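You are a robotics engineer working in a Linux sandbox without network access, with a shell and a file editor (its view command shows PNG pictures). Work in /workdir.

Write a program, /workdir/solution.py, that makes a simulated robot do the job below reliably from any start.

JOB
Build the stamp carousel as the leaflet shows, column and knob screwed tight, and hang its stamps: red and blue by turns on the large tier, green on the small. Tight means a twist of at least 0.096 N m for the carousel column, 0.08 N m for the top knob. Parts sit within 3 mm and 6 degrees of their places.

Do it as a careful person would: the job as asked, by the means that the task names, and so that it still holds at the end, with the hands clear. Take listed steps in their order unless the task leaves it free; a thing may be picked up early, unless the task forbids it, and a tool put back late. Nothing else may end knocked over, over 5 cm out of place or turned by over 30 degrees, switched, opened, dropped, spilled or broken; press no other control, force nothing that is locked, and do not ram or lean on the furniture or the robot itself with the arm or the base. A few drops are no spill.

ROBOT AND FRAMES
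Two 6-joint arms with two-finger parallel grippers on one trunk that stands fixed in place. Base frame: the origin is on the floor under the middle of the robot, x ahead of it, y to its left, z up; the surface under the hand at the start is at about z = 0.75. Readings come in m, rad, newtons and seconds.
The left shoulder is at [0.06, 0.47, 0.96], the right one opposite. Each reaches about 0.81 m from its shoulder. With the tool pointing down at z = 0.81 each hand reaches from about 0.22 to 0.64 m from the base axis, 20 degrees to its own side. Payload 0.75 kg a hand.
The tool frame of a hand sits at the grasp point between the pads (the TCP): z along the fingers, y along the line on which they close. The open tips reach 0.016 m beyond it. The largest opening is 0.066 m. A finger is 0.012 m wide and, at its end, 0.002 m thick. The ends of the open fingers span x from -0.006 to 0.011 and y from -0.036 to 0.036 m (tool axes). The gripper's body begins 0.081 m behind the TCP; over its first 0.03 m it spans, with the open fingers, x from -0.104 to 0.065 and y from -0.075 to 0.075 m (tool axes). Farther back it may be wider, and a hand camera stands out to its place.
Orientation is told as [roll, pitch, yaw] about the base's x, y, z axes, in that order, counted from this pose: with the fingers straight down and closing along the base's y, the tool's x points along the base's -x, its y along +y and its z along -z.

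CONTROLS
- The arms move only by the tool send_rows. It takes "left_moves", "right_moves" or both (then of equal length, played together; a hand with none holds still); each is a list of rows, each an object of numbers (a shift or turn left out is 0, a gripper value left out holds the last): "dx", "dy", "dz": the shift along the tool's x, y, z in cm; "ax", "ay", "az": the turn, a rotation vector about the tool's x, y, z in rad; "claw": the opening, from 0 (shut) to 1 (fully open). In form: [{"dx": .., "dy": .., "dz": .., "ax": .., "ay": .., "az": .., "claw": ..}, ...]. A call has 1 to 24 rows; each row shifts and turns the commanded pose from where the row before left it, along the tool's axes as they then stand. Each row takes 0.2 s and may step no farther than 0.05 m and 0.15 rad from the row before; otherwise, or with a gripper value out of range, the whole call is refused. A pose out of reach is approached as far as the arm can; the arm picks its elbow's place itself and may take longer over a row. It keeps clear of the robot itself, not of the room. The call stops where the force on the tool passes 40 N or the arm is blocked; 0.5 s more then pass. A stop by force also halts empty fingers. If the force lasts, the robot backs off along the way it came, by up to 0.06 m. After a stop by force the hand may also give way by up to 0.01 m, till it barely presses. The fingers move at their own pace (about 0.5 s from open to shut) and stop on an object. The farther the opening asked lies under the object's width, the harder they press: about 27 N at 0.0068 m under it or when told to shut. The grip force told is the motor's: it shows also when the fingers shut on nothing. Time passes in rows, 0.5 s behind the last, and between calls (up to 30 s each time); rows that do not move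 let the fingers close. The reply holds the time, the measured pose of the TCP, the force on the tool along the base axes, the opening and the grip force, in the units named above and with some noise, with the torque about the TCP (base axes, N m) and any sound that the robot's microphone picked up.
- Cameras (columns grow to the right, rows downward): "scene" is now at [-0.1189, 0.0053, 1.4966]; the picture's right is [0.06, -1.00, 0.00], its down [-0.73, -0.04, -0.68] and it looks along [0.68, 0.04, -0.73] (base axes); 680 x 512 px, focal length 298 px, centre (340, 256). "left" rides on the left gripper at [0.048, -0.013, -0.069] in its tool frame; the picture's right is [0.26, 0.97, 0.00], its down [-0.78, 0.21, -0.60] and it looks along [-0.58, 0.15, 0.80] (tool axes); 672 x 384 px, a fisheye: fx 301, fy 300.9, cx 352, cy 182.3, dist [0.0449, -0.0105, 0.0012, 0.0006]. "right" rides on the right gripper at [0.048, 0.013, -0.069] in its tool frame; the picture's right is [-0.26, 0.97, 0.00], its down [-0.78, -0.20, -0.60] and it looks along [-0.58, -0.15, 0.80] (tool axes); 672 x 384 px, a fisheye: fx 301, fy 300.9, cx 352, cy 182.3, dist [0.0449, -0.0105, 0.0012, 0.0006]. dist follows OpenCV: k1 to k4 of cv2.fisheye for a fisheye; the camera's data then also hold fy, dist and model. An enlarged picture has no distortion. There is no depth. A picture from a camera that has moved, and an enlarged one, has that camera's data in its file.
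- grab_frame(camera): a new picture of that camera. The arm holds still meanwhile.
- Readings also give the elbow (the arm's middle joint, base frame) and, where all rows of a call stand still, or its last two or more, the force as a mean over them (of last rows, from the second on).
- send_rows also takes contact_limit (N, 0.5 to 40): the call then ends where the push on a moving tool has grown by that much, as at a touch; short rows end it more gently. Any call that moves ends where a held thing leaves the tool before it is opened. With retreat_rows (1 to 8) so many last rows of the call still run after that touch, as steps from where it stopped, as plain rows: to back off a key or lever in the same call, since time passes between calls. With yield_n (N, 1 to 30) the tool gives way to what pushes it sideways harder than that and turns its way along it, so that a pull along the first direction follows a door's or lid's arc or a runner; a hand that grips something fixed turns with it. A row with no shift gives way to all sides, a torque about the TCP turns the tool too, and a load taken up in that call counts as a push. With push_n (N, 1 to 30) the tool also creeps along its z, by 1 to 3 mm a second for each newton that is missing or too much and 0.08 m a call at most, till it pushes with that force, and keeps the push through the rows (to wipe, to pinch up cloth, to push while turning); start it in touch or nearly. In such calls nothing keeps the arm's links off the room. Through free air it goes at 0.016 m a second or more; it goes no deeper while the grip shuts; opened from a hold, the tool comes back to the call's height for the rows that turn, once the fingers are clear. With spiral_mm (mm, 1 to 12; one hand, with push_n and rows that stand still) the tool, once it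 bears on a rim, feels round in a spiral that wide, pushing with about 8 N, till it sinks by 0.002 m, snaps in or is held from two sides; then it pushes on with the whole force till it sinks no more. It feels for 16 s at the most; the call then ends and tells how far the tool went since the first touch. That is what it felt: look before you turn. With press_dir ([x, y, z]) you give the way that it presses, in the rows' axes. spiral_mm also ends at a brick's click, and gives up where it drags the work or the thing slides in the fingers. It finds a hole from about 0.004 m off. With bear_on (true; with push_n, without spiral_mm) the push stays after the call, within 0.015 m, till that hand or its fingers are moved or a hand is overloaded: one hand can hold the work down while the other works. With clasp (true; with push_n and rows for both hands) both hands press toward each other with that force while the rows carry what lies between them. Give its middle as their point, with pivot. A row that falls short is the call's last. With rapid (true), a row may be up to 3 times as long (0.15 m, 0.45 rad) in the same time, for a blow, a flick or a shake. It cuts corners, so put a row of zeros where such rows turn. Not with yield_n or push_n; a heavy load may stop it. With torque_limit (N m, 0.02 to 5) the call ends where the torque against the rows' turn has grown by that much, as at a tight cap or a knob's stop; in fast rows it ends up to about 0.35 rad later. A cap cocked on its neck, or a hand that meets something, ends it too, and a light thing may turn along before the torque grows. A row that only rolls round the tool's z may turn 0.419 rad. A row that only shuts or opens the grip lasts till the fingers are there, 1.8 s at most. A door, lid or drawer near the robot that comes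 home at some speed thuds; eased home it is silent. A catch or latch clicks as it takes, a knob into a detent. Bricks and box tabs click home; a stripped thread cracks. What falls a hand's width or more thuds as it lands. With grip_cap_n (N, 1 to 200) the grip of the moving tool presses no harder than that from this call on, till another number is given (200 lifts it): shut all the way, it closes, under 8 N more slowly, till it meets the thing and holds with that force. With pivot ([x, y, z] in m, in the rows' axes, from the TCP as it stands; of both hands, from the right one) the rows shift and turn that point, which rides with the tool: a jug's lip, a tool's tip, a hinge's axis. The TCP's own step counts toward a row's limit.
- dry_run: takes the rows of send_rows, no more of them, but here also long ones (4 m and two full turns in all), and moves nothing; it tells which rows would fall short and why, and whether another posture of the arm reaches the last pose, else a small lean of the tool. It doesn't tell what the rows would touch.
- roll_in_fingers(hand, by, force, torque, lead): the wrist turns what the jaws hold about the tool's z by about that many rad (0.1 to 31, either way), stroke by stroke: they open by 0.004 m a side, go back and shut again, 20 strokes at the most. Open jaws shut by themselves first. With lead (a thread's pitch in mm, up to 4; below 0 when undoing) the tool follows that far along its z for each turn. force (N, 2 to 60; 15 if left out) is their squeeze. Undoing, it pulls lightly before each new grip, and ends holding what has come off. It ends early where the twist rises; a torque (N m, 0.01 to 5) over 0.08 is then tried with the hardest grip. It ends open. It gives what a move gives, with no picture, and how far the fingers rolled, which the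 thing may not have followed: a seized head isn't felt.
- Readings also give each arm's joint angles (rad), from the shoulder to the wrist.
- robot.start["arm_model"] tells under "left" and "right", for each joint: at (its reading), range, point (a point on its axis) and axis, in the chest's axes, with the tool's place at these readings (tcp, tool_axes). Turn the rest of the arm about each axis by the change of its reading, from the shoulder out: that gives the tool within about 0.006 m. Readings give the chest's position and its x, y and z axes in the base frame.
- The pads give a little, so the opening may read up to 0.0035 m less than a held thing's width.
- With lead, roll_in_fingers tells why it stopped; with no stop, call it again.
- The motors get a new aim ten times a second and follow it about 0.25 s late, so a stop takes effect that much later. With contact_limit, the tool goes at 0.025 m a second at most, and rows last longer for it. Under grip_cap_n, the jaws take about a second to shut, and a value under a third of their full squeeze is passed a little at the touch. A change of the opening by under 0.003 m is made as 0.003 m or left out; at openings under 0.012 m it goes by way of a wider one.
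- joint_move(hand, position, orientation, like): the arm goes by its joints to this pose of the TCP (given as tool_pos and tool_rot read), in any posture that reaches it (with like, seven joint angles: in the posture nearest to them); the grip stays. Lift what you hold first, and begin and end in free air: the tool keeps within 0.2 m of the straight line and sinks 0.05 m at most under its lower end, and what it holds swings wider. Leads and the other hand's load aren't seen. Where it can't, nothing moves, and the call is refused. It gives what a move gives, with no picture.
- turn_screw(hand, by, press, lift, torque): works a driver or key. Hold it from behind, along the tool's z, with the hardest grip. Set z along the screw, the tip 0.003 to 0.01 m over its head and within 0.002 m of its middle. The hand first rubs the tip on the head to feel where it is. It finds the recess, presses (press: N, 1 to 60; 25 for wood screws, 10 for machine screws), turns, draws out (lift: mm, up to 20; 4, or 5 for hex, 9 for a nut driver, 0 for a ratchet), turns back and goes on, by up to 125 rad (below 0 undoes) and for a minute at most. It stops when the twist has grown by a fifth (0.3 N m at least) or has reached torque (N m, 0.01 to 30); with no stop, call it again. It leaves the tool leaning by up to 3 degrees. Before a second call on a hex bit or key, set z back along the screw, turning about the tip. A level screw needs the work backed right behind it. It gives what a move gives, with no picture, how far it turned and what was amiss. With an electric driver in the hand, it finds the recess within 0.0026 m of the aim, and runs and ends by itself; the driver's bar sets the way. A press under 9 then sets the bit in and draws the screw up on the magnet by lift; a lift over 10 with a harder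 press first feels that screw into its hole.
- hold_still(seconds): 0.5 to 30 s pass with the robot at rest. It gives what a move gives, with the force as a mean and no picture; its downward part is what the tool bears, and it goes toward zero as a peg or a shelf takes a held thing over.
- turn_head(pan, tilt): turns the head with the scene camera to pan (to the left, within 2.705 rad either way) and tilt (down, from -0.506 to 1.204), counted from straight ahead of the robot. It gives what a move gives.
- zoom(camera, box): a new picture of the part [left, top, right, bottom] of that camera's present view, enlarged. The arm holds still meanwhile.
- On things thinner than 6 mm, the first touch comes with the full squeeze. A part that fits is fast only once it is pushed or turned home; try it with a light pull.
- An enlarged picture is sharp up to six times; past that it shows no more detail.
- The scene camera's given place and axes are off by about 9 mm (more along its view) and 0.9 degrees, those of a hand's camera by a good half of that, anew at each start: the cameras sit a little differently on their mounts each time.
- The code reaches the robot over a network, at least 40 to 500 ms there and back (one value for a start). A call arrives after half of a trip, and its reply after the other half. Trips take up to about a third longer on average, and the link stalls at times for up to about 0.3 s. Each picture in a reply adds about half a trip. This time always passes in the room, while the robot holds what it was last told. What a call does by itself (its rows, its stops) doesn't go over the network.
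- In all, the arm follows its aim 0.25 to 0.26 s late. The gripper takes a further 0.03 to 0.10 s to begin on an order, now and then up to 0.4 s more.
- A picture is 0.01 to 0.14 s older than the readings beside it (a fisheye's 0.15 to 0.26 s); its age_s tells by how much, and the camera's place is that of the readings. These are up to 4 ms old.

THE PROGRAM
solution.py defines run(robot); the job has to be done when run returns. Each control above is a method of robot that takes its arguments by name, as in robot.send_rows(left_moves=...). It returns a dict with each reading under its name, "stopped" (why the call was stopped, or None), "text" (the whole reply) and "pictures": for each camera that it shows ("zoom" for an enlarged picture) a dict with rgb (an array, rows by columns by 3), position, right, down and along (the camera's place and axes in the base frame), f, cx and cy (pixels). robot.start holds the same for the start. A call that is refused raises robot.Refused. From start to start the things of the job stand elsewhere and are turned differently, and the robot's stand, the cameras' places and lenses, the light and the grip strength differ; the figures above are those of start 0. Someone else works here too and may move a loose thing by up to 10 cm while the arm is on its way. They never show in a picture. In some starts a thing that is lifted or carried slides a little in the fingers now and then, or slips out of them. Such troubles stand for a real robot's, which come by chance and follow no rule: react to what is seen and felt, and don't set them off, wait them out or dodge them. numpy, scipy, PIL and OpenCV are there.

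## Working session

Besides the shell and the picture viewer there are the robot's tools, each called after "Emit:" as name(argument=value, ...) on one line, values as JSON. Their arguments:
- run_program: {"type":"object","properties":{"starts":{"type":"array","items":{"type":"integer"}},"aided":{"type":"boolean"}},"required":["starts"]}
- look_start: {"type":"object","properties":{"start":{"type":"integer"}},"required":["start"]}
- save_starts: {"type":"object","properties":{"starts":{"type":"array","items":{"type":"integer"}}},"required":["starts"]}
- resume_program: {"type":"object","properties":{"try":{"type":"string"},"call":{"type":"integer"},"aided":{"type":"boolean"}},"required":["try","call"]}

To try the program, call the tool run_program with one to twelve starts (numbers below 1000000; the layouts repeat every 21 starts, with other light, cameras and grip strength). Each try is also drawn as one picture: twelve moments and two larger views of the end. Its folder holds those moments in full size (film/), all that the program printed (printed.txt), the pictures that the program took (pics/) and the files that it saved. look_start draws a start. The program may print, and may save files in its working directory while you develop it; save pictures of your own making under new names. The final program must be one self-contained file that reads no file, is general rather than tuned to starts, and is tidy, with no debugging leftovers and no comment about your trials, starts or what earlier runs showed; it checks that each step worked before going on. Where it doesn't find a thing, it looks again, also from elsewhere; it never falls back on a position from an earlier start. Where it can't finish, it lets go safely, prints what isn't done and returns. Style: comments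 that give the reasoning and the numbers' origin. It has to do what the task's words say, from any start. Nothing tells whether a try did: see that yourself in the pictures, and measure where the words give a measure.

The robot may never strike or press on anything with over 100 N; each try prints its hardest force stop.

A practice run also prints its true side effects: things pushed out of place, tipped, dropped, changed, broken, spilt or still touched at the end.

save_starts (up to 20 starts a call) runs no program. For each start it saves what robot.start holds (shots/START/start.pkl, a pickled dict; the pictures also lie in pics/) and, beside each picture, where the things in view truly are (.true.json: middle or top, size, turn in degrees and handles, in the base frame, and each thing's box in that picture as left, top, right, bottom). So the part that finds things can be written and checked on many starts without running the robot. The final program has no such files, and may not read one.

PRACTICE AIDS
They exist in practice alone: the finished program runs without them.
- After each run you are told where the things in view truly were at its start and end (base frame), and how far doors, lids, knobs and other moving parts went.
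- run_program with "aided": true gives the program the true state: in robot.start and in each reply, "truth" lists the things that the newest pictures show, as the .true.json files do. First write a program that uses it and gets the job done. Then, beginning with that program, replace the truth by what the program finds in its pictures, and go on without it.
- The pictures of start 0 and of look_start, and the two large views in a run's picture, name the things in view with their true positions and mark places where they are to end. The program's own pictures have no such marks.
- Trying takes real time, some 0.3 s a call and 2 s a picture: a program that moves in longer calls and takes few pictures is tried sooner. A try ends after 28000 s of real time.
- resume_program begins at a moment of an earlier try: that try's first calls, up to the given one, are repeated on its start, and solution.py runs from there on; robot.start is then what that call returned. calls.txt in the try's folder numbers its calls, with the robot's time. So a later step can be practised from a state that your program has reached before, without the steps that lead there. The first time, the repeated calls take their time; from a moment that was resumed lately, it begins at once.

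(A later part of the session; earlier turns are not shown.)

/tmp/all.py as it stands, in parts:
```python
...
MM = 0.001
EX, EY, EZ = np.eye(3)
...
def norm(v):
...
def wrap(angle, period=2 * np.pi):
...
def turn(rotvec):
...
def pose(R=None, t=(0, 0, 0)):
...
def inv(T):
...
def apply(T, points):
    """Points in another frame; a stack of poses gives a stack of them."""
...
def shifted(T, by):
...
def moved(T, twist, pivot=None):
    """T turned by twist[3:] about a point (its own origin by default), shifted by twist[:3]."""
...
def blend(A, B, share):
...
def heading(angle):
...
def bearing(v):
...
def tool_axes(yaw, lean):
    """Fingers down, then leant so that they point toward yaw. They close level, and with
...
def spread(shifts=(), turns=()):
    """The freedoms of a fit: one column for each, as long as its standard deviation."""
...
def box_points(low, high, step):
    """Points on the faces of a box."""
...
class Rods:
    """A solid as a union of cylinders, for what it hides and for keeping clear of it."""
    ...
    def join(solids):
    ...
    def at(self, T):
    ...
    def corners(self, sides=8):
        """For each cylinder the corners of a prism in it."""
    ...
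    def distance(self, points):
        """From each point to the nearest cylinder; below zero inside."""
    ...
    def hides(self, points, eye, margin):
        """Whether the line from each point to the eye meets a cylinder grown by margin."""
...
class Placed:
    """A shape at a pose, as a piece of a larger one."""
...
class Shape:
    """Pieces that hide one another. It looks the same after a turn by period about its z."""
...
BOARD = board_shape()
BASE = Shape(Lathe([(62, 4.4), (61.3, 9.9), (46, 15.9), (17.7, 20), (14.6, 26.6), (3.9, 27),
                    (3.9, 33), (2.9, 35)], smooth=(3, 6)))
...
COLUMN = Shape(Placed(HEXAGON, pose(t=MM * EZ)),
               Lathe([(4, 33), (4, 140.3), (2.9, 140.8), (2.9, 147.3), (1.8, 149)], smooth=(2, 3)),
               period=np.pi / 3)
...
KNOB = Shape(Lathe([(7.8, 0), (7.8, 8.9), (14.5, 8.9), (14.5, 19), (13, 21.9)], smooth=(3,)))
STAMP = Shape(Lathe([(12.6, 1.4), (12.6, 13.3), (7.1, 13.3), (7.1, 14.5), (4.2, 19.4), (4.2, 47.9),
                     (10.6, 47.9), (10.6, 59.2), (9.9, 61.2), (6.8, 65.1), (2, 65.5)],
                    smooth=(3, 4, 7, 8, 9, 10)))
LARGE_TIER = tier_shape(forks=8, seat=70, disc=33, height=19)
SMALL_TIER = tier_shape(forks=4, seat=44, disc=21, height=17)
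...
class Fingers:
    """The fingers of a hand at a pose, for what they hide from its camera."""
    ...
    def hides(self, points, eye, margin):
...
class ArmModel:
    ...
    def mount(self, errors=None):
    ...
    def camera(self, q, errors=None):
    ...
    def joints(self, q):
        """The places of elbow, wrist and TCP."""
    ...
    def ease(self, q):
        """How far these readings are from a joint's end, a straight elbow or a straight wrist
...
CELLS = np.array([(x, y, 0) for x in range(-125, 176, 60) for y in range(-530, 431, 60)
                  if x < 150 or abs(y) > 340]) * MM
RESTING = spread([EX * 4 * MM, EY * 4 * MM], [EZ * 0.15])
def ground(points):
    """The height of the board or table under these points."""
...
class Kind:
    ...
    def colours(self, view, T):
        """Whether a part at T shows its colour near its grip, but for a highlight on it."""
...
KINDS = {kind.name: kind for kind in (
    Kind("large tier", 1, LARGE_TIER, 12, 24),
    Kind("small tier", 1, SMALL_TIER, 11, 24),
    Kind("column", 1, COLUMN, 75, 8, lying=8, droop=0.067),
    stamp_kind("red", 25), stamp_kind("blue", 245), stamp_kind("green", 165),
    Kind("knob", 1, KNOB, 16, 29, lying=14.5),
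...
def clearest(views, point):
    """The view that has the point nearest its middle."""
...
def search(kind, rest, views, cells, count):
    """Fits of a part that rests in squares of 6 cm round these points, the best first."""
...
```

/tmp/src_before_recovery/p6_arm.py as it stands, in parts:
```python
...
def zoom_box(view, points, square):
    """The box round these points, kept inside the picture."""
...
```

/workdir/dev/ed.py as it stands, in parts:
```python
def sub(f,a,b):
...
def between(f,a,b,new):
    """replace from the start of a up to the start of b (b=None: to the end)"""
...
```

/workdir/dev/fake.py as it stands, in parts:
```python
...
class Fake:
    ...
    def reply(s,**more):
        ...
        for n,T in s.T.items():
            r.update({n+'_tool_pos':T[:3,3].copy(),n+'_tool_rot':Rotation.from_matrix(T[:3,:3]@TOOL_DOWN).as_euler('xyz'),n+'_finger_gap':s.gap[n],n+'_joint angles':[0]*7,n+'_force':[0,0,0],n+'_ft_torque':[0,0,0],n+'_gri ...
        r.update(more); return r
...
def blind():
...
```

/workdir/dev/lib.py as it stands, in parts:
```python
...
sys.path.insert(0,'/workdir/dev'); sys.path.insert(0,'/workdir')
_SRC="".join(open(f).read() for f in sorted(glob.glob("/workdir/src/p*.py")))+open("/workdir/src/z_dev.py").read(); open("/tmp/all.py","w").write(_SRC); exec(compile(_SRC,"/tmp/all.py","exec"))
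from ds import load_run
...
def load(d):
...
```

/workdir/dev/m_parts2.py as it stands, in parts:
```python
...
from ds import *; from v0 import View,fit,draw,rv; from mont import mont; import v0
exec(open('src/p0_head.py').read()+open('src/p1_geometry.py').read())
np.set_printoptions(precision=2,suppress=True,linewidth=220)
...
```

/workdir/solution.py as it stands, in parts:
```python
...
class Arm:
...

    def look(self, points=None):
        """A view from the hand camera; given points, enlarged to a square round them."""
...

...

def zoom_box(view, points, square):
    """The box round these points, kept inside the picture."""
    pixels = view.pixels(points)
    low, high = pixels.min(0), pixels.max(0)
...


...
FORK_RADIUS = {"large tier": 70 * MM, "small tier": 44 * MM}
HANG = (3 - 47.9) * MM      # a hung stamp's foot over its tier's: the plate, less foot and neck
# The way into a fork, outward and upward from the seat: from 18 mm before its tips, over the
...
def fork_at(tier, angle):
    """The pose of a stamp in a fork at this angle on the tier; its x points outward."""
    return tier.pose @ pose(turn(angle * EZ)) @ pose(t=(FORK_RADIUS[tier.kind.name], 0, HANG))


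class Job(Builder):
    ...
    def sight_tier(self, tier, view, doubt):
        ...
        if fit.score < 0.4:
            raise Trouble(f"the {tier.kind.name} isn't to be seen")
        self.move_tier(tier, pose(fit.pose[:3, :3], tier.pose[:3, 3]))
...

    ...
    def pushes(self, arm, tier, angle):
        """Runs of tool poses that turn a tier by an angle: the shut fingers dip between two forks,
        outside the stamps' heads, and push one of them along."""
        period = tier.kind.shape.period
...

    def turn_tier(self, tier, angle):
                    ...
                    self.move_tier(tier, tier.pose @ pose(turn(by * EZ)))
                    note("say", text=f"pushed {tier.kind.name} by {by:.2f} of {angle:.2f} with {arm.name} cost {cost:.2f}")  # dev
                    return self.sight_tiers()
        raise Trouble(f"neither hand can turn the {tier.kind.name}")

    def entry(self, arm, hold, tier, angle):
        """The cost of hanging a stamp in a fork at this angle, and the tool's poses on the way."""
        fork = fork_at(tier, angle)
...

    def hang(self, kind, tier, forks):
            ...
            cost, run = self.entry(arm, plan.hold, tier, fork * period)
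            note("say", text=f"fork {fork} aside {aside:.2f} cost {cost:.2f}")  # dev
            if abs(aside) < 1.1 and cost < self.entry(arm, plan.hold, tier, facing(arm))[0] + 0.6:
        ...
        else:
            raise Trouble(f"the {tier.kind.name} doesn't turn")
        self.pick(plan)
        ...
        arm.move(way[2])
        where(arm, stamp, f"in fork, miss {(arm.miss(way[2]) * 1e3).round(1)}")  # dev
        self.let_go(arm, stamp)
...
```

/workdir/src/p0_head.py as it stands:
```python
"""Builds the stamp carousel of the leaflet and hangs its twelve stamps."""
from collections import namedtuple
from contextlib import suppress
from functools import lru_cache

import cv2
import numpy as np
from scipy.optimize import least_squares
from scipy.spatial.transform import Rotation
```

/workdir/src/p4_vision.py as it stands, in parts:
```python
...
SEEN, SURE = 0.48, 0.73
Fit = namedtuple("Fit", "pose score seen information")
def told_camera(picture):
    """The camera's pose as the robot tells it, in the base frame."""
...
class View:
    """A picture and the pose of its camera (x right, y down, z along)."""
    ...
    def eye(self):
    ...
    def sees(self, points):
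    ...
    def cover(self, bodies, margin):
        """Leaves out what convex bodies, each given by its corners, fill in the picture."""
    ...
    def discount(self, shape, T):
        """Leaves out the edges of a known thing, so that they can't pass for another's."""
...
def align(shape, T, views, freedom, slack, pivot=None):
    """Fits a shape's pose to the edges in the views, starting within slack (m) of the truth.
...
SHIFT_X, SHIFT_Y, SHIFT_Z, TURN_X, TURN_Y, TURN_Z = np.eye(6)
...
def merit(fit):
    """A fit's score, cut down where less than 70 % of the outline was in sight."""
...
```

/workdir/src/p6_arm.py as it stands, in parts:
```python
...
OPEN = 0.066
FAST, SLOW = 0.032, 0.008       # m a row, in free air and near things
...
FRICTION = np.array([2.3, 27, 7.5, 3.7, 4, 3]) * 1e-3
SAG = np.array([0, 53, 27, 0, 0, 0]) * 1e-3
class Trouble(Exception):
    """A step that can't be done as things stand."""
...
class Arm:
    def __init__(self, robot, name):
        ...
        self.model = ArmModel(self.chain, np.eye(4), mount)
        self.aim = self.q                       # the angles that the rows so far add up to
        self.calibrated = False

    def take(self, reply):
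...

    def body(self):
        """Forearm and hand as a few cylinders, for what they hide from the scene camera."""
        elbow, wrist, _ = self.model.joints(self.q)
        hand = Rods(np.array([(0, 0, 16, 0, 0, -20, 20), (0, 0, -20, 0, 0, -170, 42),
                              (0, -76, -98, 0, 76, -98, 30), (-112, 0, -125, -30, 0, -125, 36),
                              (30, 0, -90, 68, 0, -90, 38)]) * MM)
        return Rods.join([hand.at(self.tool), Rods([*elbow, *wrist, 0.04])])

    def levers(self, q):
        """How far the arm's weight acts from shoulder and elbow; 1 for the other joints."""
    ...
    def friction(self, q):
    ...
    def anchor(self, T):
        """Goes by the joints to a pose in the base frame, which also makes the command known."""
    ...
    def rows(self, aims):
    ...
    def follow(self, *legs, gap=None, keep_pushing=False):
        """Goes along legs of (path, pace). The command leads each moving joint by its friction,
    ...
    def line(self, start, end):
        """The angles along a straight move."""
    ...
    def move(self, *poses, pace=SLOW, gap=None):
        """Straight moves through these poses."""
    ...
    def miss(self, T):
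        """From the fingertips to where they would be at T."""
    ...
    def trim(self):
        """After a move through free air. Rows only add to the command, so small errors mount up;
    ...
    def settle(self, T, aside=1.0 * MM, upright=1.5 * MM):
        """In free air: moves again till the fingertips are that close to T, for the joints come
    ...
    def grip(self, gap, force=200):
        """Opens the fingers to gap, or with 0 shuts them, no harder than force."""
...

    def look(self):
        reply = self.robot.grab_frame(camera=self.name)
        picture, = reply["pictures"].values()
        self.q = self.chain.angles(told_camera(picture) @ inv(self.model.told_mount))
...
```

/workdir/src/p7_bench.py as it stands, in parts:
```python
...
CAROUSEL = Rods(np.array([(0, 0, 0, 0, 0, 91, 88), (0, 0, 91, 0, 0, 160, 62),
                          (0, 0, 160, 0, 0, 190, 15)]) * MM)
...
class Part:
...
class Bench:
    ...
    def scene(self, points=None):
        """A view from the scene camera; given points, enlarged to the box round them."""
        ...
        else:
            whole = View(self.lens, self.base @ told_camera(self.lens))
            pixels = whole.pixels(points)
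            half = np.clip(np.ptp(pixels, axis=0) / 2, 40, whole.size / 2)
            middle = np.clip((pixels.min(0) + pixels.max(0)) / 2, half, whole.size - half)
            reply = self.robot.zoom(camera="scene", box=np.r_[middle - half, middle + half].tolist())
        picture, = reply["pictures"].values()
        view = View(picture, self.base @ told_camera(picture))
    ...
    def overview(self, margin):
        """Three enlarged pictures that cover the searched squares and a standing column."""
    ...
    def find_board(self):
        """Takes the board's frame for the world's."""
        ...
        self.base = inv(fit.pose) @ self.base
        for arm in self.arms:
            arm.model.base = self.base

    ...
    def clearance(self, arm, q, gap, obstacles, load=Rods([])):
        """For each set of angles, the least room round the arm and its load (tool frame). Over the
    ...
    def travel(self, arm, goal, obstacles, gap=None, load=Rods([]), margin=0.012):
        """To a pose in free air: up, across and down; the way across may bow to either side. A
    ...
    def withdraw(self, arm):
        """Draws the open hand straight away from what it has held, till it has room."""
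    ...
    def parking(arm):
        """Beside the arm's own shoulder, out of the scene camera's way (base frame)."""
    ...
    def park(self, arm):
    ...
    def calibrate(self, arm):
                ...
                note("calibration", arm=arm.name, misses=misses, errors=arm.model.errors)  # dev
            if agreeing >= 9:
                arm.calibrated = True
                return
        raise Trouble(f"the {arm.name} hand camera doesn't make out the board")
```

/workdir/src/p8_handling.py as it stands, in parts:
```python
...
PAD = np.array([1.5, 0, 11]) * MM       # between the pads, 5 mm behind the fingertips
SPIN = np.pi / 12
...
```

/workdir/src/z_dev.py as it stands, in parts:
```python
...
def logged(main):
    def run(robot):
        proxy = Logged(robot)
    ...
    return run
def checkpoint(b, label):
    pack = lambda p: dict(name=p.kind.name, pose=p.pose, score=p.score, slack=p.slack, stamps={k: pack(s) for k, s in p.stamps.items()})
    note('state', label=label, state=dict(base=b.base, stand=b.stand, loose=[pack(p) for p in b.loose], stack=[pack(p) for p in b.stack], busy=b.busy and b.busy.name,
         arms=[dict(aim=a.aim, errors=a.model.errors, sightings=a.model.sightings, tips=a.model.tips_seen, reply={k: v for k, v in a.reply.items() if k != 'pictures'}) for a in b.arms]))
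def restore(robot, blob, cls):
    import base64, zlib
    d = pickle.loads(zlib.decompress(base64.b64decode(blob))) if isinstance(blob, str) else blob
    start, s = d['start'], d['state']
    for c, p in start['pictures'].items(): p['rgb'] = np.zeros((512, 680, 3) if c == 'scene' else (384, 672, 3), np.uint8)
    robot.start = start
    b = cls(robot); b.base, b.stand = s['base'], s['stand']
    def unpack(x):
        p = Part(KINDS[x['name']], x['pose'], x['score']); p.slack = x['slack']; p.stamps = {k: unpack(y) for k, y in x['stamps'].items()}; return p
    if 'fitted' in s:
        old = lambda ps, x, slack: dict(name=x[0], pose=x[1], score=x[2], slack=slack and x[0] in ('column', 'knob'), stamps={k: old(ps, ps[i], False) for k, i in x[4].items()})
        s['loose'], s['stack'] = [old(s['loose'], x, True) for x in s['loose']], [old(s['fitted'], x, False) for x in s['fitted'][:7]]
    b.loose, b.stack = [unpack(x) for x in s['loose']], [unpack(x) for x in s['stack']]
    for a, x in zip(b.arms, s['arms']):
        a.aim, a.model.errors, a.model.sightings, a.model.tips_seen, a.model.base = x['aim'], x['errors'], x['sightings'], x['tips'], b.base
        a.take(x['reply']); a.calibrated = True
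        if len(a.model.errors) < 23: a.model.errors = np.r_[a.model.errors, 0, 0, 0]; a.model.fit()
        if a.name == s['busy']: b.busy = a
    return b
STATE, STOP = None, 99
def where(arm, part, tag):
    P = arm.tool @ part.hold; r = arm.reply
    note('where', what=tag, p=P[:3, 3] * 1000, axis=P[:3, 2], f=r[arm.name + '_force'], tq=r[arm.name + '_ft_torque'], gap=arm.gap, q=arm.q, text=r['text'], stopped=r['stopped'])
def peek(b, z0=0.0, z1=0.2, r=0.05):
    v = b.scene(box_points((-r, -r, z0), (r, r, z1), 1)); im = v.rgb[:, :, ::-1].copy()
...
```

```bash
cd /workdir && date && grep -c "def relocate(self, part, limit" src/p8_handling.py && cat > src/p9_job.py <<'E'


# --------------------------------------------------------------------------------------
# The carousel's stack. Heights are over the board, from the parts' own sizes.
# --------------------------------------------------------------------------------------
BOSS, STUD_TIP = 27 * MM, 35 * MM
SHOULDER, ROD_TIP = BOSS + 140.6 * MM, BOSS + COLUMN.height
# The leaflet's steps 2 to 8: each part, the tip that it goes over, and the height of its foot.
Step = namedtuple("Step", "kind tip seat")
STACK = [Step(KINDS["column"], STUD_TIP, BOSS),
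         *[Step(KINDS[name], ROD_TIP, seat * MM) for name, seat in (
             ("bush", 60), ("large tier", 70), ("sleeve", 89), ("small tier", 139), ("bush", 156))],
         Step(KINDS["knob"], ROD_TIP, SHOULDER)]
HOVER = 22 * MM         # a part comes in this high over a tip, in case it has slid on the way
ENTRY = 3 * MM          # a part goes this far over a threaded tip before the thread catches
PITCH = {COLUMN: 1.25 * MM, KNOB: 1.0 * MM}     # M8 and M6, by the threads' thickness


class Builder(Hands):
    def on_axis(self, *heights):
        return lifted(self.stand, *heights)

    def stack_up(self, part, height):
        """Takes a loose part to be on the stand now."""
        self.loose.remove(part)
        self.stack.append(part)
        part.pose = nearest_spin(part.pose, self.on_axis(height)[0])

    def move_stand(self, T):
        T = pose(t=T[:3, 3] * [1, 1, 0])
        for part in self.fitted:
            part.pose = T @ inv(self.stand) @ part.pose
        self.stand = T

    def fit_stand(self, view, doubt, *screens):
        """Fits the base's place, known to within about doubt, by the round pieces on it."""
        rounds, screens = [BASE], list(screens)
        for part in self.fitted:
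            for piece in part.kind.shape.pieces:
                if isinstance(piece, Lathe) and part in self.stack:
                    rounds.append(Placed(piece, inv(self.stand) @ part.pose))
                else:
                    screens.append(piece.solid.at(part.pose))
        view.screens = Rods.join(screens)
        fit = locate(Shape(*rounds), self.stand, view,
                     spread([doubt * EX, doubt * EY, 0.5 * MM * EZ]), self.stand[:3, 3])
        show("stack", view, Shape(*rounds), fit)  # dev
        note("stack", now=fit.pose, score=fit.score, seen=fit.seen)  # dev
        return fit

    def sight_stand(self, view, *screens):
        """The base is loose and creeps over the mat, so it is found anew in each close-up. In the
        same picture as a held part, the camera's own error drops out. A held tier hides it."""
        fit = self.fit_stand(view, 2.5 * MM, *screens)
        if fit.seen > 0.12:
            if fit.score < SEEN:
                raise Trouble("the carousel isn't as it was")
            self.move_stand(fit.pose)

    def sight_seat(self, part, view):
        """Whether a part is where it belongs on the stand. That also tells how it is turned."""
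        shape = part.kind.shape
        fit = locate(shape, part.pose, self.screened(view, part),
                     spread([0.5 * MM * EX, 0.5 * MM * EY, 2 * MM * EZ],
                            [shape.period / 4.5 * EZ] * (shape.period > 0)), part.middle)
        show("seated " + part.kind.name, view, shape, fit)  # dev
        note("resting", name=part.kind.name, was=part.pose, now=fit.pose, score=fit.score, seen=fit.seen)  # dev
        seated = fit.score > SEEN and norm((fit.pose - part.pose)[:3, 3]) < 4 * MM
        if seated:
            part.pose = nearest_spin(fit.pose, part.pose)
        return seated

    def check_seat(self, arm, part):
        view = self.close_up(arm)
        self.sight_stand(view)
        if not self.sight_seat(part, view):
            self.lose(part, "isn't on its seat")

    # ---- putting a part over the stud or the rod

    def descents(self, hold, step, last):
        """Runs of tool poses, one for each way of facing the stand, from hovering to a height."""
        return self.on_axis(*np.linspace(step.tip + HOVER, last, 4)) @ SPINS[:, None] @ inv(hold)

    def way_in(self, kind, arm, hold):
        step = next(step for step in STACK[len(self.stack):] if step.kind is kind)
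        own = [part for part in self.loose if part.kind is kind]
        if kind.shape in PITCH:
            return self.stroke(arm, hold, step, self.obstacles(*own))
        # A ring is let go 2 mm early, for the fingertips stand out below a bush.
        runs = self.descents(hold, step, step.seat + 2 * MM)
        cost, k = self.best_run(arm, runs, kind.width + LOOSE_GRIP,
                                self.obstacles(*self.stack[1:][-1:], *own))
        return cost, runs[k]

    def line_up(self, arm, part, tip, start, aside=np.zeros(3)):
        """Brings a held part 4 mm over a tip, by way of the tool pose start; tells the tool's pose."""
        self.carry(arm, part, start)
        for height in (10 * MM, 4 * MM):
            view = self.close_up(arm)
            self.find_held(arm, part, view)
            self.sight_stand(view, part.solid)
            tool = nearest_spin(part.pose, shifted(self.stand, (tip + height) * EZ + aside)) @ inv(part.hold)
            arm.move(tool)
            arm.trim()
        arm.settle(tool, aside=0.7 * MM)
        return tool

    @staticmethod
    def sink(arm, tool, depth):
        """Lowers the tool from a pose by 4 mm at a time, and tells whether it got down. Where it
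        stays behind, the ring has caught on a rim. It then bears on it with a few newtons, and is
        drawn to and fro across the middle, each time another way and farther, till it drops."""
        for drop in np.linspace(0, depth, int(depth / (4 * MM)) + 2)[1:]:
            T = shifted(tool, -drop * EZ)
            arm.move(T)
            for n, reach in enumerate(np.array([1.5, 2.5, 3.5, 4.5, 0]) * MM):
                note("sink", drop=drop, miss=arm.miss(T), radius=reach)  # dev
                if arm.miss(T)[2] > -2.5 * MM:
                    break
                if not reach:
                    return False
                star = [shifted(T, side * reach * heading(a + n / 2))
                        for a in np.arange(3) * 2 * np.pi / 3 for side in (1, -1)]
                arm.follow((arm.model.angles(np.array([T, *star, T])), SLOW / 5))
        return True

    def thread(self, step):
        """Puts a bush, a tier or the sleeve over the rod and lowers it to its seat."""
        plan = self.prepare(step.kind)
        arm, part = plan.arm, plan.part
        self.pick(plan)
        top = self.line_up(arm, part, step.tip, self.way_in(step.kind, arm, plan.hold)[1][0])
        foot = (top @ part.hold)[2, 3]
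        if not self.sink(arm, top, foot - SHOULDER + 8 * MM):
            arm.move(shifted(top, HOVER * EZ))
            raise Trouble(f"the {step.kind.name} doesn't go over the rod")
        arm.move(shifted(top, (step.seat + 2 * MM - foot) * EZ))
        where(arm, part, "lowered")  # dev
        self.let_go(arm, part)
        self.stack_up(part, step.seat)
        self.withdraw(arm)
        self.check_seat(arm, part)

    # ---- screwing

    def stroke(self, arm, hold, step, obstacles):
        """The longest clockwise turn about the stand, up to half a turn, that an arm can make
        with this hold: its cost, the tool's poses down to where it begins, and its angle."""
        runs = self.descents(hold, step, step.seat)
        strains = self.strain(arm, runs)
        q = arm.model.angles(runs[:, -1])
        for k in np.flatnonzero(strains < np.inf):
            if self.clearance(arm, q[k, None], step.kind.width + LOOSE_GRIP, obstacles)[0] < 2 * MM:
                strains[k] = np.inf
        best = np.inf, None, 0
        for first in np.flatnonzero(strains < np.inf):
            for steps in range(1, 13):
                k = first - steps
                if strains[k] == np.inf or np.abs(q[k] - q[k + 1]).max() > 0.7:
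                    break
                cost = 3 / (steps * SPIN) + strains[np.arange(k, first + 1)].max()
                best = min(best, (cost, runs[first], steps * SPIN), key=lambda found: found[0])
        return best

    def sweep(self, arm, start, first, last, pace=FAST):
        """Turns the tool clockwise about the stand between two angles from the pose start, and
        tells the torque about the stand that the arm then reads against that turn."""
        angles = np.linspace(first, last, int(abs(last - first) / 0.05) + 2)
        poses = np.array([moved(start, -angle * TURN_Z, self.stand[:3, 3]) for angle in angles])
        reply = arm.follow((arm.model.angles(poses), pace), keep_pushing=last > first)
        lever = arm.tool[:3, 3] - self.stand[:3, 3]
        return (reply[arm.name + "_ft_torque"] + np.cross(lever, reply[arm.name + "_force"]))[2]

    def catch_thread(self, step):
        """Presses the column or the knob on its thread and gives it the first turn. It has caught
        if it then holds the hand back from rising by 5 mm. The tip's chamfer guides it from about
        1.3 mm off, so further tries are that far aside, and then twice that."""
        plan = self.prepare(step.kind)
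        arm, part = plan.arm, plan.part
        self.pick(plan)
        _, run, angle = self.way_in(step.kind, arm, plan.hold)
        for n, aside in enumerate(np.array([0, 0, 1, 1, 1, 1, 2, 2, 2]) * 1.3 * MM):
            top = self.line_up(arm, part, step.tip, run[0], aside * heading(2.4 * n))
            down = shifted(top, (step.tip - ENTRY - 1.5 * MM - (top @ part.hold)[2, 3]) * EZ)
            arm.move(down, pace=SLOW / 3)
            self.sweep(arm, down, 0, min(angle, np.pi / 2))
            where(arm, part, "first stroke")  # dev
            down = arm.tool
            arm.move(shifted(down, 5 * MM * EZ))
            where(arm, part, "pulled")  # dev
            if arm.miss(down)[2] > -2.5 * MM:
                arm.move(down)
                self.let_go(arm, part)
                self.stack_up(part, step.tip - ENTRY)
                return self.check_seat(arm, part)
            arm.move(shifted(down, HOVER * EZ))
        raise Trouble(f"the {step.kind.name} doesn't catch on its thread")

    def turn_down(self, part, step):
        """Screws a part down stroke by stroke. The fingers slip on the column's rod at 0.04 N m, too
        little to be felt, so its turns are counted. On the knob they slip at about 0.19 N m; it is
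        tight when two strokes in a row end with 0.1 N m more than the arm's own friction."""
        kind, obstacles = step.kind, self.obstacles(part)
        holds = [hold_with(lean, kind.grip) for lean in LEANS if 0 <= lean < 1]
        (cost, run, angle), arm, hold = min(
            ((self.stroke(arm, hold, step, obstacles), arm, hold) for arm in self.arms for hold in holds),
            key=lambda found: found[0][0] + 0.3 * (found[1] is not self.busy))
        if cost == np.inf:
            raise Trouble(f"neither hand can turn the {kind.name}")
        note("say", text=f"turning {kind.name} with {arm.name} lean {np.arctan2(-hold[0, 2], -hold[2, 2]):.2f} angle {angle:.2f} cost {cost:.2f}")  # dev
        self.use(arm)
        arm.grip(min(kind.width + 0.03, OPEN))
        self.travel(arm, run[0], self.obstacles(), gap=min(kind.width + 0.03, OPEN))

        def swing_back():
            self.sight_stand(self.close_up(arm))
            start = nearest_spin(run[-1] @ hold, part.pose) @ inv(hold)
            self.sweep(arm, start, angle, 0)
            return start

        self.sight_stand(self.close_up(arm))
        start = nearest_spin(run[-1] @ hold, part.pose) @ inv(hold)
        arm.move(start)
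        idle, torques = [], []
        for _ in range(3 if kind.shape is KNOB else 0):
            idle.append(self.sweep(arm, start, 0, angle))
            start = swing_back()
        lead = PITCH[kind.shape] * angle / (2 * np.pi)
        strokes = (step.tip - ENTRY - step.seat) / lead * (1.6 if kind.shape is KNOB else 1)
        for n in range(int(strokes) + 1):
            start = swing_back() if n else start
            arm.settle(start)
            self.clasp(arm, part, kind.width)
            torques.append(self.sweep(arm, start, 0, angle))
            note("say", text=f"stroke {n * angle:.1f} torque {torques[-1]:.2f} idle {np.round(idle, 2)} gap {arm.gap * 1e3:.1f} miss {(arm.miss(moved(start, -angle * TURN_Z, self.stand[:3, 3])) * 1e3).round(1)} {arm.reply['text'].split('heard')[1:]}")  # dev
            arm.grip(kind.width + LOOSE_GRIP)
            part.pose[2, 3] = max(part.pose[2, 3] - lead, step.seat)
            if idle and n and min(torques[-2:]) > np.mean(idle) + 0.1:
                part.slack = False
                break
        part.pose[2, 3] = step.seat
        self.check_seat(arm, part)
        self.withdraw(arm)

    def tighten(self, column):
        """Tightens the column by its hexagon, the tool leaning so far that the hand stays clear of
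        the rod. It goes by small turns, each of which adds about 0.04 N m, till two in a row read
        0.17 N m more than the arm's own friction; such a reading is off by 0.06 N m at the most."""
        ticks, gap = np.arange(10) * 0.065, 0.038
        for _ in range(8):
            grips = [column.pose @ spin @ inv(hold_with(lean, 22 * MM))
                     for spin in SPINS[2::4] for lean in (0.74, 0.88)]
            runs = np.array([[T @ pose(t=-0.04 * EZ)]
                             + [moved(T, -angle * TURN_Z, self.stand[:3, 3]) for angle in ticks[::3]]
                             for T in grips])
            for arm in sorted(self.arms, key=lambda arm: arm is not self.busy):
                cost, k = self.best_run(arm, runs, gap, self.obstacles())
                if cost < np.inf:
                    break
            else:
                raise Trouble("neither hand gets at the column's hexagon")
            self.use(arm)
            self.travel(arm, runs[k, 0], self.obstacles(), gap=gap)
            before = column.pose
            self.check_seat(arm, column)
            turned = wrap(bearing(column.pose[:3, 0]) - bearing(before[:3, 0]), COLUMN.period)
            start = moved(runs[k, 1], np.r_[(column.pose - before)[:3, 3], turned * EZ], before[:3, 3])
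            arm.move(start)
            arm.trim()
            idle = [self.sweep(arm, start, a, b, SLOW) for a, b in zip(ticks[::3], ticks[3::3])]
            self.sweep(arm, start, ticks[-1], 0)
            arm.settle(start)
            self.clasp(arm, column, 23 * MM)
            twists = []
            for a, b in zip(ticks, ticks[1:]):
                twists.append(self.sweep(arm, start, a, b, SLOW) - np.mean(idle))
                if len(twists) > 1 and min(twists[-2:]) > 0.17:
                    column.slack = False
                    break
            note("say", text=f"hex gap {arm.gap * 1e3:.1f} idle {np.round(idle, 2)} twists {np.round(twists, 2)}")  # dev
            arm.grip(gap)
            arm.move(arm.tool @ pose(t=-0.04 * EZ))
            self.check_seat(arm, column)
            if not column.slack:
                return

    def build(self):
        """Does the next of the leaflet's steps 2 to 8, or finishes the last."""
        if self.stack and self.stack[-1].slack:
            part = self.stack[-1]
            self.turn_down(part, STACK[len(self.stack) - 1])
            if part.kind.shape is COLUMN:
                self.tighten(part)
            if part.slack:
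                raise Trouble(f"the {part.kind.name} doesn't come tight")
        else:
            step = STACK[len(self.stack)]
            if step.kind.shape in (COLUMN, LARGE_TIER):
                self.make_room()
            (self.catch_thread if step.kind.shape in PITCH else self.thread)(step)
        peek(self, 0.02, 0.19, 0.07)  # dev
E
cat > src/p9b_stamps.py <<'E'


# --------------------------------------------------------------------------------------
# The stamps. One hangs by its head in a fork; the tiers spin, which brings each fork to hand.
# --------------------------------------------------------------------------------------
RED, BLUE, GREEN = (KINDS[colour + " stamp"] for colour in ("red", "blue", "green"))
FORK_RADIUS = {LARGE_TIER: 70 * MM, SMALL_TIER: 44 * MM}
HANG = -44 * MM         # a hung stamp's foot over its tier's: the plate, less foot and neck
# The way into a fork, outward and upward from the seat: from 18 mm before its tips, over the
# lips on them, to the slot's end, and down to just over the plate.
WAY_IN = np.array([(35, 0, 8), (-1, 0, 8), (-1, 0, 1)]) * MM


def fork_at(tier, angle):
    """The pose of a stamp in a fork at this angle on the tier; its x points outward."""
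    return tier.pose @ pose(turn(angle * EZ)) @ pose(t=(FORK_RADIUS[tier.kind.shape], 0, HANG))


class Hanger(Builder):
    def tier_for(self, kind):
        """The tier that takes a kind of stamp; until it is on the stand, an imagined one."""
        level = 4 if kind is GREEN else 2
        if level < len(self.stack):
            return self.stack[level]
        return Part(STACK[level].kind, self.on_axis(STACK[level].seat)[0])

    def free_forks(self, kind):
        """The forks that may take a kind of stamp: red and blue go by turns."""
        tier = self.tier_for(kind)
        return [k for k in range(round(2 * np.pi / tier.kind.shape.period))
                if all(k != j and (kind is GREEN or ((k - j) % 2 == 0) == (stamp.kind is kind))
                       for j, stamp in tier.stamps.items())]

    def green_offset(self):
        """The least turn of the small tier that brings the greens in line with the reds, as the
        leaflet's view from above has them."""
        red = next(part for part in self.fitted if part.kind is RED)
        return wrap(bearing(red.pose[:3, 0]) - bearing(self.tier_for(GREEN).pose[:3, 0]), np.pi / 2)

    # ---- turning the tiers

    @staticmethod
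    def move_tier(tier, T):
        tier.pose = T
        for k, stamp in tier.stamps.items():
            stamp.pose = fork_at(tier, k * tier.kind.shape.period)

    def sight_tier(self, tier, view, doubt):
        """Refits how a tier is turned, to within that many rad. Tells the shift between where this
        camera sees it and where it is taken to be."""
        inward = inv(tier.pose)
        laden = Shape(tier.kind.shape, *[Placed(STAMP, inward @ stamp.pose)
                                         for stamp in tier.stamps.values()])
        fit = locate(laden, tier.pose, self.screened(view, tier, *tier.stamps.values()),
                     spread([1.5 * MM * EX, 1.5 * MM * EY, 0.55 * MM * EZ], [doubt / 2.5 * EZ]),
                     tier.pose[:3, 3])
        show(tier.kind.name, view, laden, fit)  # dev
        note("resting", name=tier.kind.name, was=tier.pose, now=fit.pose, score=fit.score, seen=fit.seen)  # dev
        if fit.score < SEEN or fit.seen < 0.1:
            raise Trouble(f"the {tier.kind.name} isn't to be seen")
        self.move_tier(tier, pose(fit.pose[:3, :3], tier.pose[:3, 3]))
        return (fit.pose - tier.pose)[:3, 3]

    def portrait(self):
        """The carousel from the scene camera, but for what the busy arm hides."""
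        view = self.scene(apply(self.stand, box_points((-0.095, -0.095, 0), (0.095, 0.095, 0.16), 1)))
        if self.busy:
            view.fingers = self.busy.body()
        return view

    def sight_tiers(self, view):
        for tier in self.stack:
            if tier.kind.shape in FORK_RADIUS:
                self.sight_tier(tier, view, tier.kind.shape.period / 2)

    def pushes(self, arm, tier, angle):
        """Runs of tool poses that turn a tier by an angle: the shut fingers dip between two forks,
        outside the stamps' heads, and push one of them along."""
        period = tier.kind.shape.period
        radius = FORK_RADIUS[tier.kind.shape] + 10 * MM
        touch = 17 * MM / radius                # half a fork and half the fingers
        facing = bearing(self.stand[:3, 3] - apply(self.base, arm.chain.shoulder))
        runs = []
        for fork in bearing(tier.pose[:3, 0]) + np.arange(0, 2 * np.pi - 0.1, period):
            first = fork - np.sign(angle) * min(period / 2, touch + 0.2)
            last = fork - np.sign(angle) * touch + angle
            back = last - np.sign(angle) * 0.08
            angles = np.r_[first, np.linspace(first, last, 7), back, back]
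            places = tier.pose[:3, 3] + np.c_[radius * np.cos(angles), radius * np.sin(angles),
                                              np.r_[0.03, [-0.003] * 8, 0.03]]
            for lean in (0.35, 0.6, 0.8):
                for follows in (1, 0.5):
                    yaws = facing + follows * np.unwrap(wrap(angles + np.pi - facing))
                    runs.append([pose(tool_axes(yaw, lean), place) @ pose(t=-PAD)
                                 for place, yaw in zip(places, yaws)])
        return np.array(runs)

    def turn_tier(self, tier, angle):
        """Turns a tier by this angle, or by as much of it as one push does. The small tier rides
        on the large one, so the hand keeps out of all the room that it sweeps."""
        obstacles = self.obstacles(tier, *tier.stamps.values())
        if tier.kind.shape is LARGE_TIER:
            obstacles = Rods.join([obstacles, Rods(CAROUSEL.rows[1:]).at(self.stand)])
        for share in (1, 0.7, 0.45, 0.25):
            by = share * np.clip(angle, -2.4, 2.4)
            for arm in sorted(self.arms, key=lambda arm: arm is not self.busy):
                runs = self.pushes(arm, tier, by)
                cost, k = self.best_run(arm, runs, 0, obstacles)
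                if cost < 2:
                    self.use(arm)
                    run = runs[k]
                    self.travel(arm, run[0], self.obstacles(), gap=0)
                    arc = [blend(a, b, share) for a, b in zip(run[1:7], run[2:8]) for share in (0, 0.5)]
                    arm.follow((arm.line(arm.tool, run[1]), SLOW),
                               (arm.model.angles(np.array([*arc, run[7]])), SLOW / 2),
                               (arm.line(run[7], run[8]), SLOW), (arm.line(run[8], run[9]), SLOW))
                    for upper in self.stack[self.stack.index(tier):]:
                        self.move_tier(upper, upper.pose @ pose(turn(by * EZ)))
                    note("say", text=f"pushed {tier.kind.name} by {by:.2f} of {angle:.2f} with {arm.name} cost {cost:.2f}")  # dev
                    return self.sight_tiers(self.portrait())
        raise Trouble(f"neither hand can turn the {tier.kind.name}")

    # ---- hanging

    def facing(self, arm, tier):
        """The angle on a tier that points at an arm's shoulder."""
        return bearing(apply(inv(tier.pose) @ self.base, arm.chain.shoulder))

    def entry(self, arm, hold, tier, angle):
        """The cost of hanging a stamp in a fork at this angle, and the tool's poses on the way."""
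        fork = fork_at(tier, angle)
        runs = shifted(fork, WAY_IN @ fork[:3, :3].T) @ SPINS[:, None] @ inv(hold)
        cost, k = self.best_run(arm, runs, RED.width + LOOSE_GRIP,
                                self.obstacles(tier, *tier.stamps.values(), *self.loose))
        return cost, runs[k]

    def way_in(self, kind, arm, hold):
        if kind.shape is not STAMP:
            return super().way_in(kind, arm, hold)
        tier = self.tier_for(kind)
        return self.entry(arm, hold, tier, self.facing(arm, tier))

    def fetch_fork(self, kind, arm, hold):
        """Turns a stamp's tier till a fork for it is handy; tells the fork and the way into it."""
        tier = self.tier_for(kind)
        period = tier.kind.shape.period
        for _ in range(6):
            facing = self.facing(arm, tier)
            fork = min(self.free_forks(kind), key=lambda k: abs(wrap(k * period - facing)))
            aside = wrap(facing - fork * period)
            cost, run = self.entry(arm, hold, tier, fork * period)
            note("say", text=f"fork {fork} aside {aside:.2f} cost {cost:.2f}")  # dev
            if abs(aside) < 1.1 and cost < self.way_in(kind, arm, hold)[0] + 0.6:
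                return fork, run
            self.turn_tier(tier, aside)
        raise Trouble(f"the {tier.kind.name} doesn't turn")

    def fit_hung(self, stamp, view, shift):
        """Fits a stamp that should be in its fork, or farther out in the slot."""
        x, y = stamp.pose[:3, :2].T
        fit = locate(STAMP, shifted(stamp.pose, shift), self.screened(view, stamp),
                     spread([4 * MM * x, 0.5 * MM * y, 0.4 * MM * EZ], [0.02 * x, 0.02 * y]),
                     apply(stamp.pose, -HANG * EZ))
        show("hung", view, STAMP, fit)  # dev
        note("resting", name=stamp.kind.name, was=shifted(stamp.pose, shift), now=fit.pose, score=fit.score, seen=fit.seen)  # dev
        return fit

    def hang(self, kind):
        plan = self.prepare(kind)
        arm, stamp, tier = plan.arm, plan.part, self.tier_for(kind)
        fork, run = self.fetch_fork(kind, arm, plan.hold)
        angle = fork * tier.kind.shape.period
        self.pick(plan)
        self.carry(arm, stamp, run[0])
        view = self.close_up(arm)
        self.find_held(arm, stamp, view)
        shift = self.sight_tier(tier, view, 0.2)
        seat, hold = shifted(fork_at(tier, angle), shift), stamp.hold
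        way = [nearest_spin(stamp.pose, T) @ inv(hold) for T in shifted(seat, WAY_IN @ seat[:3, :3].T)]
        arm.move(way[0])
        arm.settle(way[0])
        self.loose.remove(stamp)
        for _ in range(3):
            arm.move(way[1], pace=SLOW / 2)
            if norm(arm.miss(way[1])) > 1.2 * MM:
                arm.move(way[1])
            arm.move(way[2])
            note("say", text=f"in fork, miss {(arm.miss(way[2]) * 1e3).round(1)}")  # dev
            arm.grip(kind.width + LOOSE_GRIP)
            arm.move(arm.tool @ pose(t=-0.035 * EZ))
            view, stamp.pose, stamp.hold = self.close_up(arm), fork_at(tier, angle), None
            tier.stamps[fork] = stamp
            shift = self.sight_tier(tier, view, 0.2)
            fit = self.fit_hung(stamp, view, shift)
            if fit.score < SEEN:
                del tier.stamps[fork]
                self.lose(stamp, "doesn't hang in its fork")
            # It has to be within 3 mm of its seat, and the picture tells that to about 1 mm.
            out = (apply(fit.pose, -HANG * EZ) - apply(stamp.pose, -HANG * EZ) - shift) @ seat[:3, 0]
            note("say", text=f"out {out * 1e3:.1f}")  # dev
            if out < 2 * MM:
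                return
            arm.move(shifted(way[2], (out + MM) * seat[:3, 0] - MM * EZ))
            arm.grip(0)
            way = shifted(np.array(way), -MM * seat[:3, 0])
        raise Trouble(f"the {kind.name} doesn't go home in its fork")
E
cat > src/p9c_job.py <<'E'


# --------------------------------------------------------------------------------------
# The job as a whole: taking stock of what is where, and going on from there after a mishap.
# --------------------------------------------------------------------------------------
MISHAPS = 5             # so many in a row with no step done, and the job is given up
LAST_TURN = 0.04        # rad by which the greens may be out of line; 6 degrees would do


class Job(Hanger):
    def lacking(self, kind):
        return kind.count - sum(part.kind is kind for part in self.loose + self.fitted)

    def missing(self):
        return [kind for kind in KINDS.values() if self.lacking(kind) > 0]

    def accept(self, part):
        """Takes a find for a loose part, if one is lacking and no other stands there."""
        if self.lacking(part.kind) > 0 and self.obstacles().distance(part.middle + 6 * MM * EZ) > 4 * MM:
            note("say", text=f"found {part.kind.name} {(part.middle * 1e3).round()} {part.score:.2f} {'' if part.upright else 'lying'}")  # dev
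            self.loose.append(part)
        return part in self.loose

    def survey(self, views, cells):
        """Searches these squares for the parts that are lacking, and tells the doubtful finds.
        Distinct kinds come first and are masked, so that plain ones aren't seen in them."""
        def mask(solid):
            for view in views:
                view.cover(solid.corners(16), 2)

        for view in views:
            view.screens = Rods([])
            view.discount(BOARD, np.eye(4))
        for solid in [BASE.solid.at(self.stand)] + [part.solid for part in self.loose + self.fitted]:
            mask(solid)
        doubts = []
        for posture in (0, 1):
            for kind in self.missing():
                for rest in kind.rests[posture:posture + 1]:
                    for fit in search(kind, rest, views, cells, 40):
                        part = Part(kind, fit.pose, merit(fit))
                        if part.score > (0.6 if kind.hue else SURE) and self.accept(part):
                            mask(part.solid)
                        elif part.score > SEEN:
                            doubts.append(part)
        return doubts

    def lookouts(self):
        """Poses for a look with a hand camera: the arm, the pose, and what share of each searched
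        square it has in sight."""
        marks = CELLS[:, None] + np.array([(1, 1, 0), (1, -1, 0), (-1, 1, 0), (-1, -1, 0)]) * 0.022
        marks[..., 2] = ground(marks) + 0.01
        places = [np.array([x, y, z]) for x in (-0.15, -0.05, 0.05) for y in np.arange(-5, 5) * 0.1
                  for z in (0.13, 0.22)]
        obstacles, found = self.obstacles(), []
        for arm in self.arms:
            shoulder = apply(self.base, arm.chain.shoulder)
            q = arm.model.angles(np.array([pose(tool_axes(bearing(place - shoulder) + yaw, lean), place)
                                           for place in places for yaw in (-0.9, 0, 0.9)
                                           for lean in (-0.3, 0.1)]))
            q = q[arm.model.ease(q) > 0.15]
            view = View(arm.lens, arm.model.mount())
            view.fingers = Fingers(np.eye(4), OPEN)
            for T in arm.model.tool(q[self.clearance(arm, q, OPEN, obstacles) > 0.03]):
                local = apply(inv(T), marks.reshape(-1, 3))
                seen = view.sees(local) & (norm(local - view.eye) < 0.36)
                seen[seen] = ~obstacles.hides(marks.reshape(-1, 3)[seen], apply(T, view.eye), 0)
                found.append((arm, T, seen.reshape(-1, 4).mean(1)))
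        return found

    def look_around(self, doubts):
        """Searches with the hand cameras, first where a part was lost or may be, then everywhere.
        If that finds nothing sure, the best doubtful finds are tried."""
        worth = 1 + 20.0 * (norm((CELLS - self.lost_at)[:, :2]) < 0.12)
        for kind in self.missing():
            for part in sorted((part for part in doubts if part.kind is kind), key=credit)[-2:]:
                worth[norm(CELLS - part.middle).argmin()] += 100 * credit(part)
        lookouts = self.lookouts()
        for _ in range(min(10, len(lookouts))):
            gains = [shares @ worth * (1 if arm is self.busy else 0.7) for arm, _, shares in lookouts]
            arm, T, shares = lookouts.pop(np.argmax(gains))
            self.use(arm)
            self.travel(arm, T, self.obstacles(), gap=OPEN, margin=0.03)
            note("say", text=f"lookout {arm.name} {(T[:3, 3] * 1e3).round()} cells {(shares > 0).sum()} for {[k.name for k in self.missing()]}")  # dev
            doubts += self.survey([self.close_up(arm)], CELLS[shares > 0])
            worth *= 1 - 0.8 * shares
            if not self.missing():
                return
        for part in sorted(doubts, key=credit, reverse=True):
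            if credit(part) > 0.55 and all(norm(part.middle - spot) > 0.015 for spot in self.mirages):
                self.mirages += [part.middle] * self.accept(part)

    def review_forks(self, view):
        """Goes by what the picture shows in the forks, where it is plain."""
        for kind in (RED, BLUE, GREEN):
            tier = self.tier_for(kind)
            shift = self.sight_tier(tier, view, 0.1)
            for k in [k for k, stamp in tier.stamps.items() if stamp.kind is kind] + self.free_forks(kind):
                stamp = tier.stamps.get(k) or Part(kind, fork_at(tier, k * tier.kind.shape.period))
                if k in tier.stamps or self.lacking(kind):
                    fit = self.fit_hung(stamp, view, shift)
                    coloured = kind.colours(view, fit.pose)
                    if coloured and fit.score > SEEN + 0.05:
                        tier.stamps[k] = stamp
                    elif not coloured and fit.score < SEEN and fit.seen > 0.6:
                        tier.stamps.pop(k, None)

    def review(self):
        """Looks the carousel over. A part that slipped from the fingers may well be in its place."""
        view = self.portrait()
        fit = self.fit_stand(view, 0.03)
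        if fit.score > SEEN and norm((fit.pose - self.stand)[:2, 3]) > 4 * MM:
            self.move_stand(fit.pose)
        self.sight_tiers(view)
        if len(self.stack) == len(STACK):
            return self.review_forks(view)
        step = STACK[len(self.stack)]
        if self.lacking(step.kind):
            part = Part(step.kind, self.on_axis(step.seat)[0])
            part.pose[2, 3] += (step.tip - ENTRY - step.seat) / 2 * part.slack
            if self.sight_seat(part, view):
                self.stack.append(part)

    def take_stock(self):
        """With both arms parked: finds out anew where everything is."""
        views = self.overview(0.004)
        for part in list(self.loose):
            view = self.screened(clearest(views, part.middle), part)
            fit = align(part.kind.shape, part.pose, [view], RESTING, 3 * MM)
            if fit.seen > 0.5 and (fit.score < SEEN or not part.kind.colours(view, fit.pose)):
                note("say", text=f"gone {part.kind.name} {(part.middle * 1e3).round()} {fit.score:.2f}")  # dev
                self.loose.remove(part)
        doubts = self.survey(views, CELLS)
        self.review()
        try:
            self.unseen = max([-1] + [kind.shape.height for kind in self.missing()])
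            for arm in self.arms:
                if not arm.calibrated:
                    self.use(arm)
                    self.calibrate(arm)
            if self.missing():
                self.look_around(doubts)
        finally:
            self.unseen = -1

    def clear_hands(self):
        """Puts down what a hand may still hold, and parks it."""
        arm = self.busy
        for part in [part for part in self.loose if part.hold is not None]:
            part.pose, self.lost_at = arm.tool @ part.hold, arm.tool[:3, 3]
            try:
                if arm.gap < 3 * MM:
                    raise Trouble(f"the {part.kind.name} has slipped out")
                self.set_down(arm, part, sum(self.free_spots(part), []))
            except Trouble:
                self.loose.remove(part)
        if arm:
            if arm.reply[arm.name + "_grip_force"] > 5 and arm.gap > 3 * MM:
                arm.grip(min(arm.gap + LOOSE_GRIP, OPEN))
            self.withdraw(arm)
            self.park(arm)
            self.busy = None

    def start_afresh(self):
        self.clear_hands()
        for arm in self.arms[::-1]:
            arm.anchor(self.parking(arm))
        if not any(arm.calibrated for arm in self.arms):
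            self.find_board()
        self.take_stock()

    def undone(self):
        """What the leaflet still asks for, in its order."""
        steps = [f"tighten the {part.kind.name}" for part in self.stack if part.slack]
        steps += [f"fit the {step.kind.name}" for step in STACK[len(self.stack):]]
        for kind in (RED, BLUE, GREEN):
            steps += [f"hang a {kind.name}"] * (kind.count - sum(p.kind is kind for p in self.fitted))
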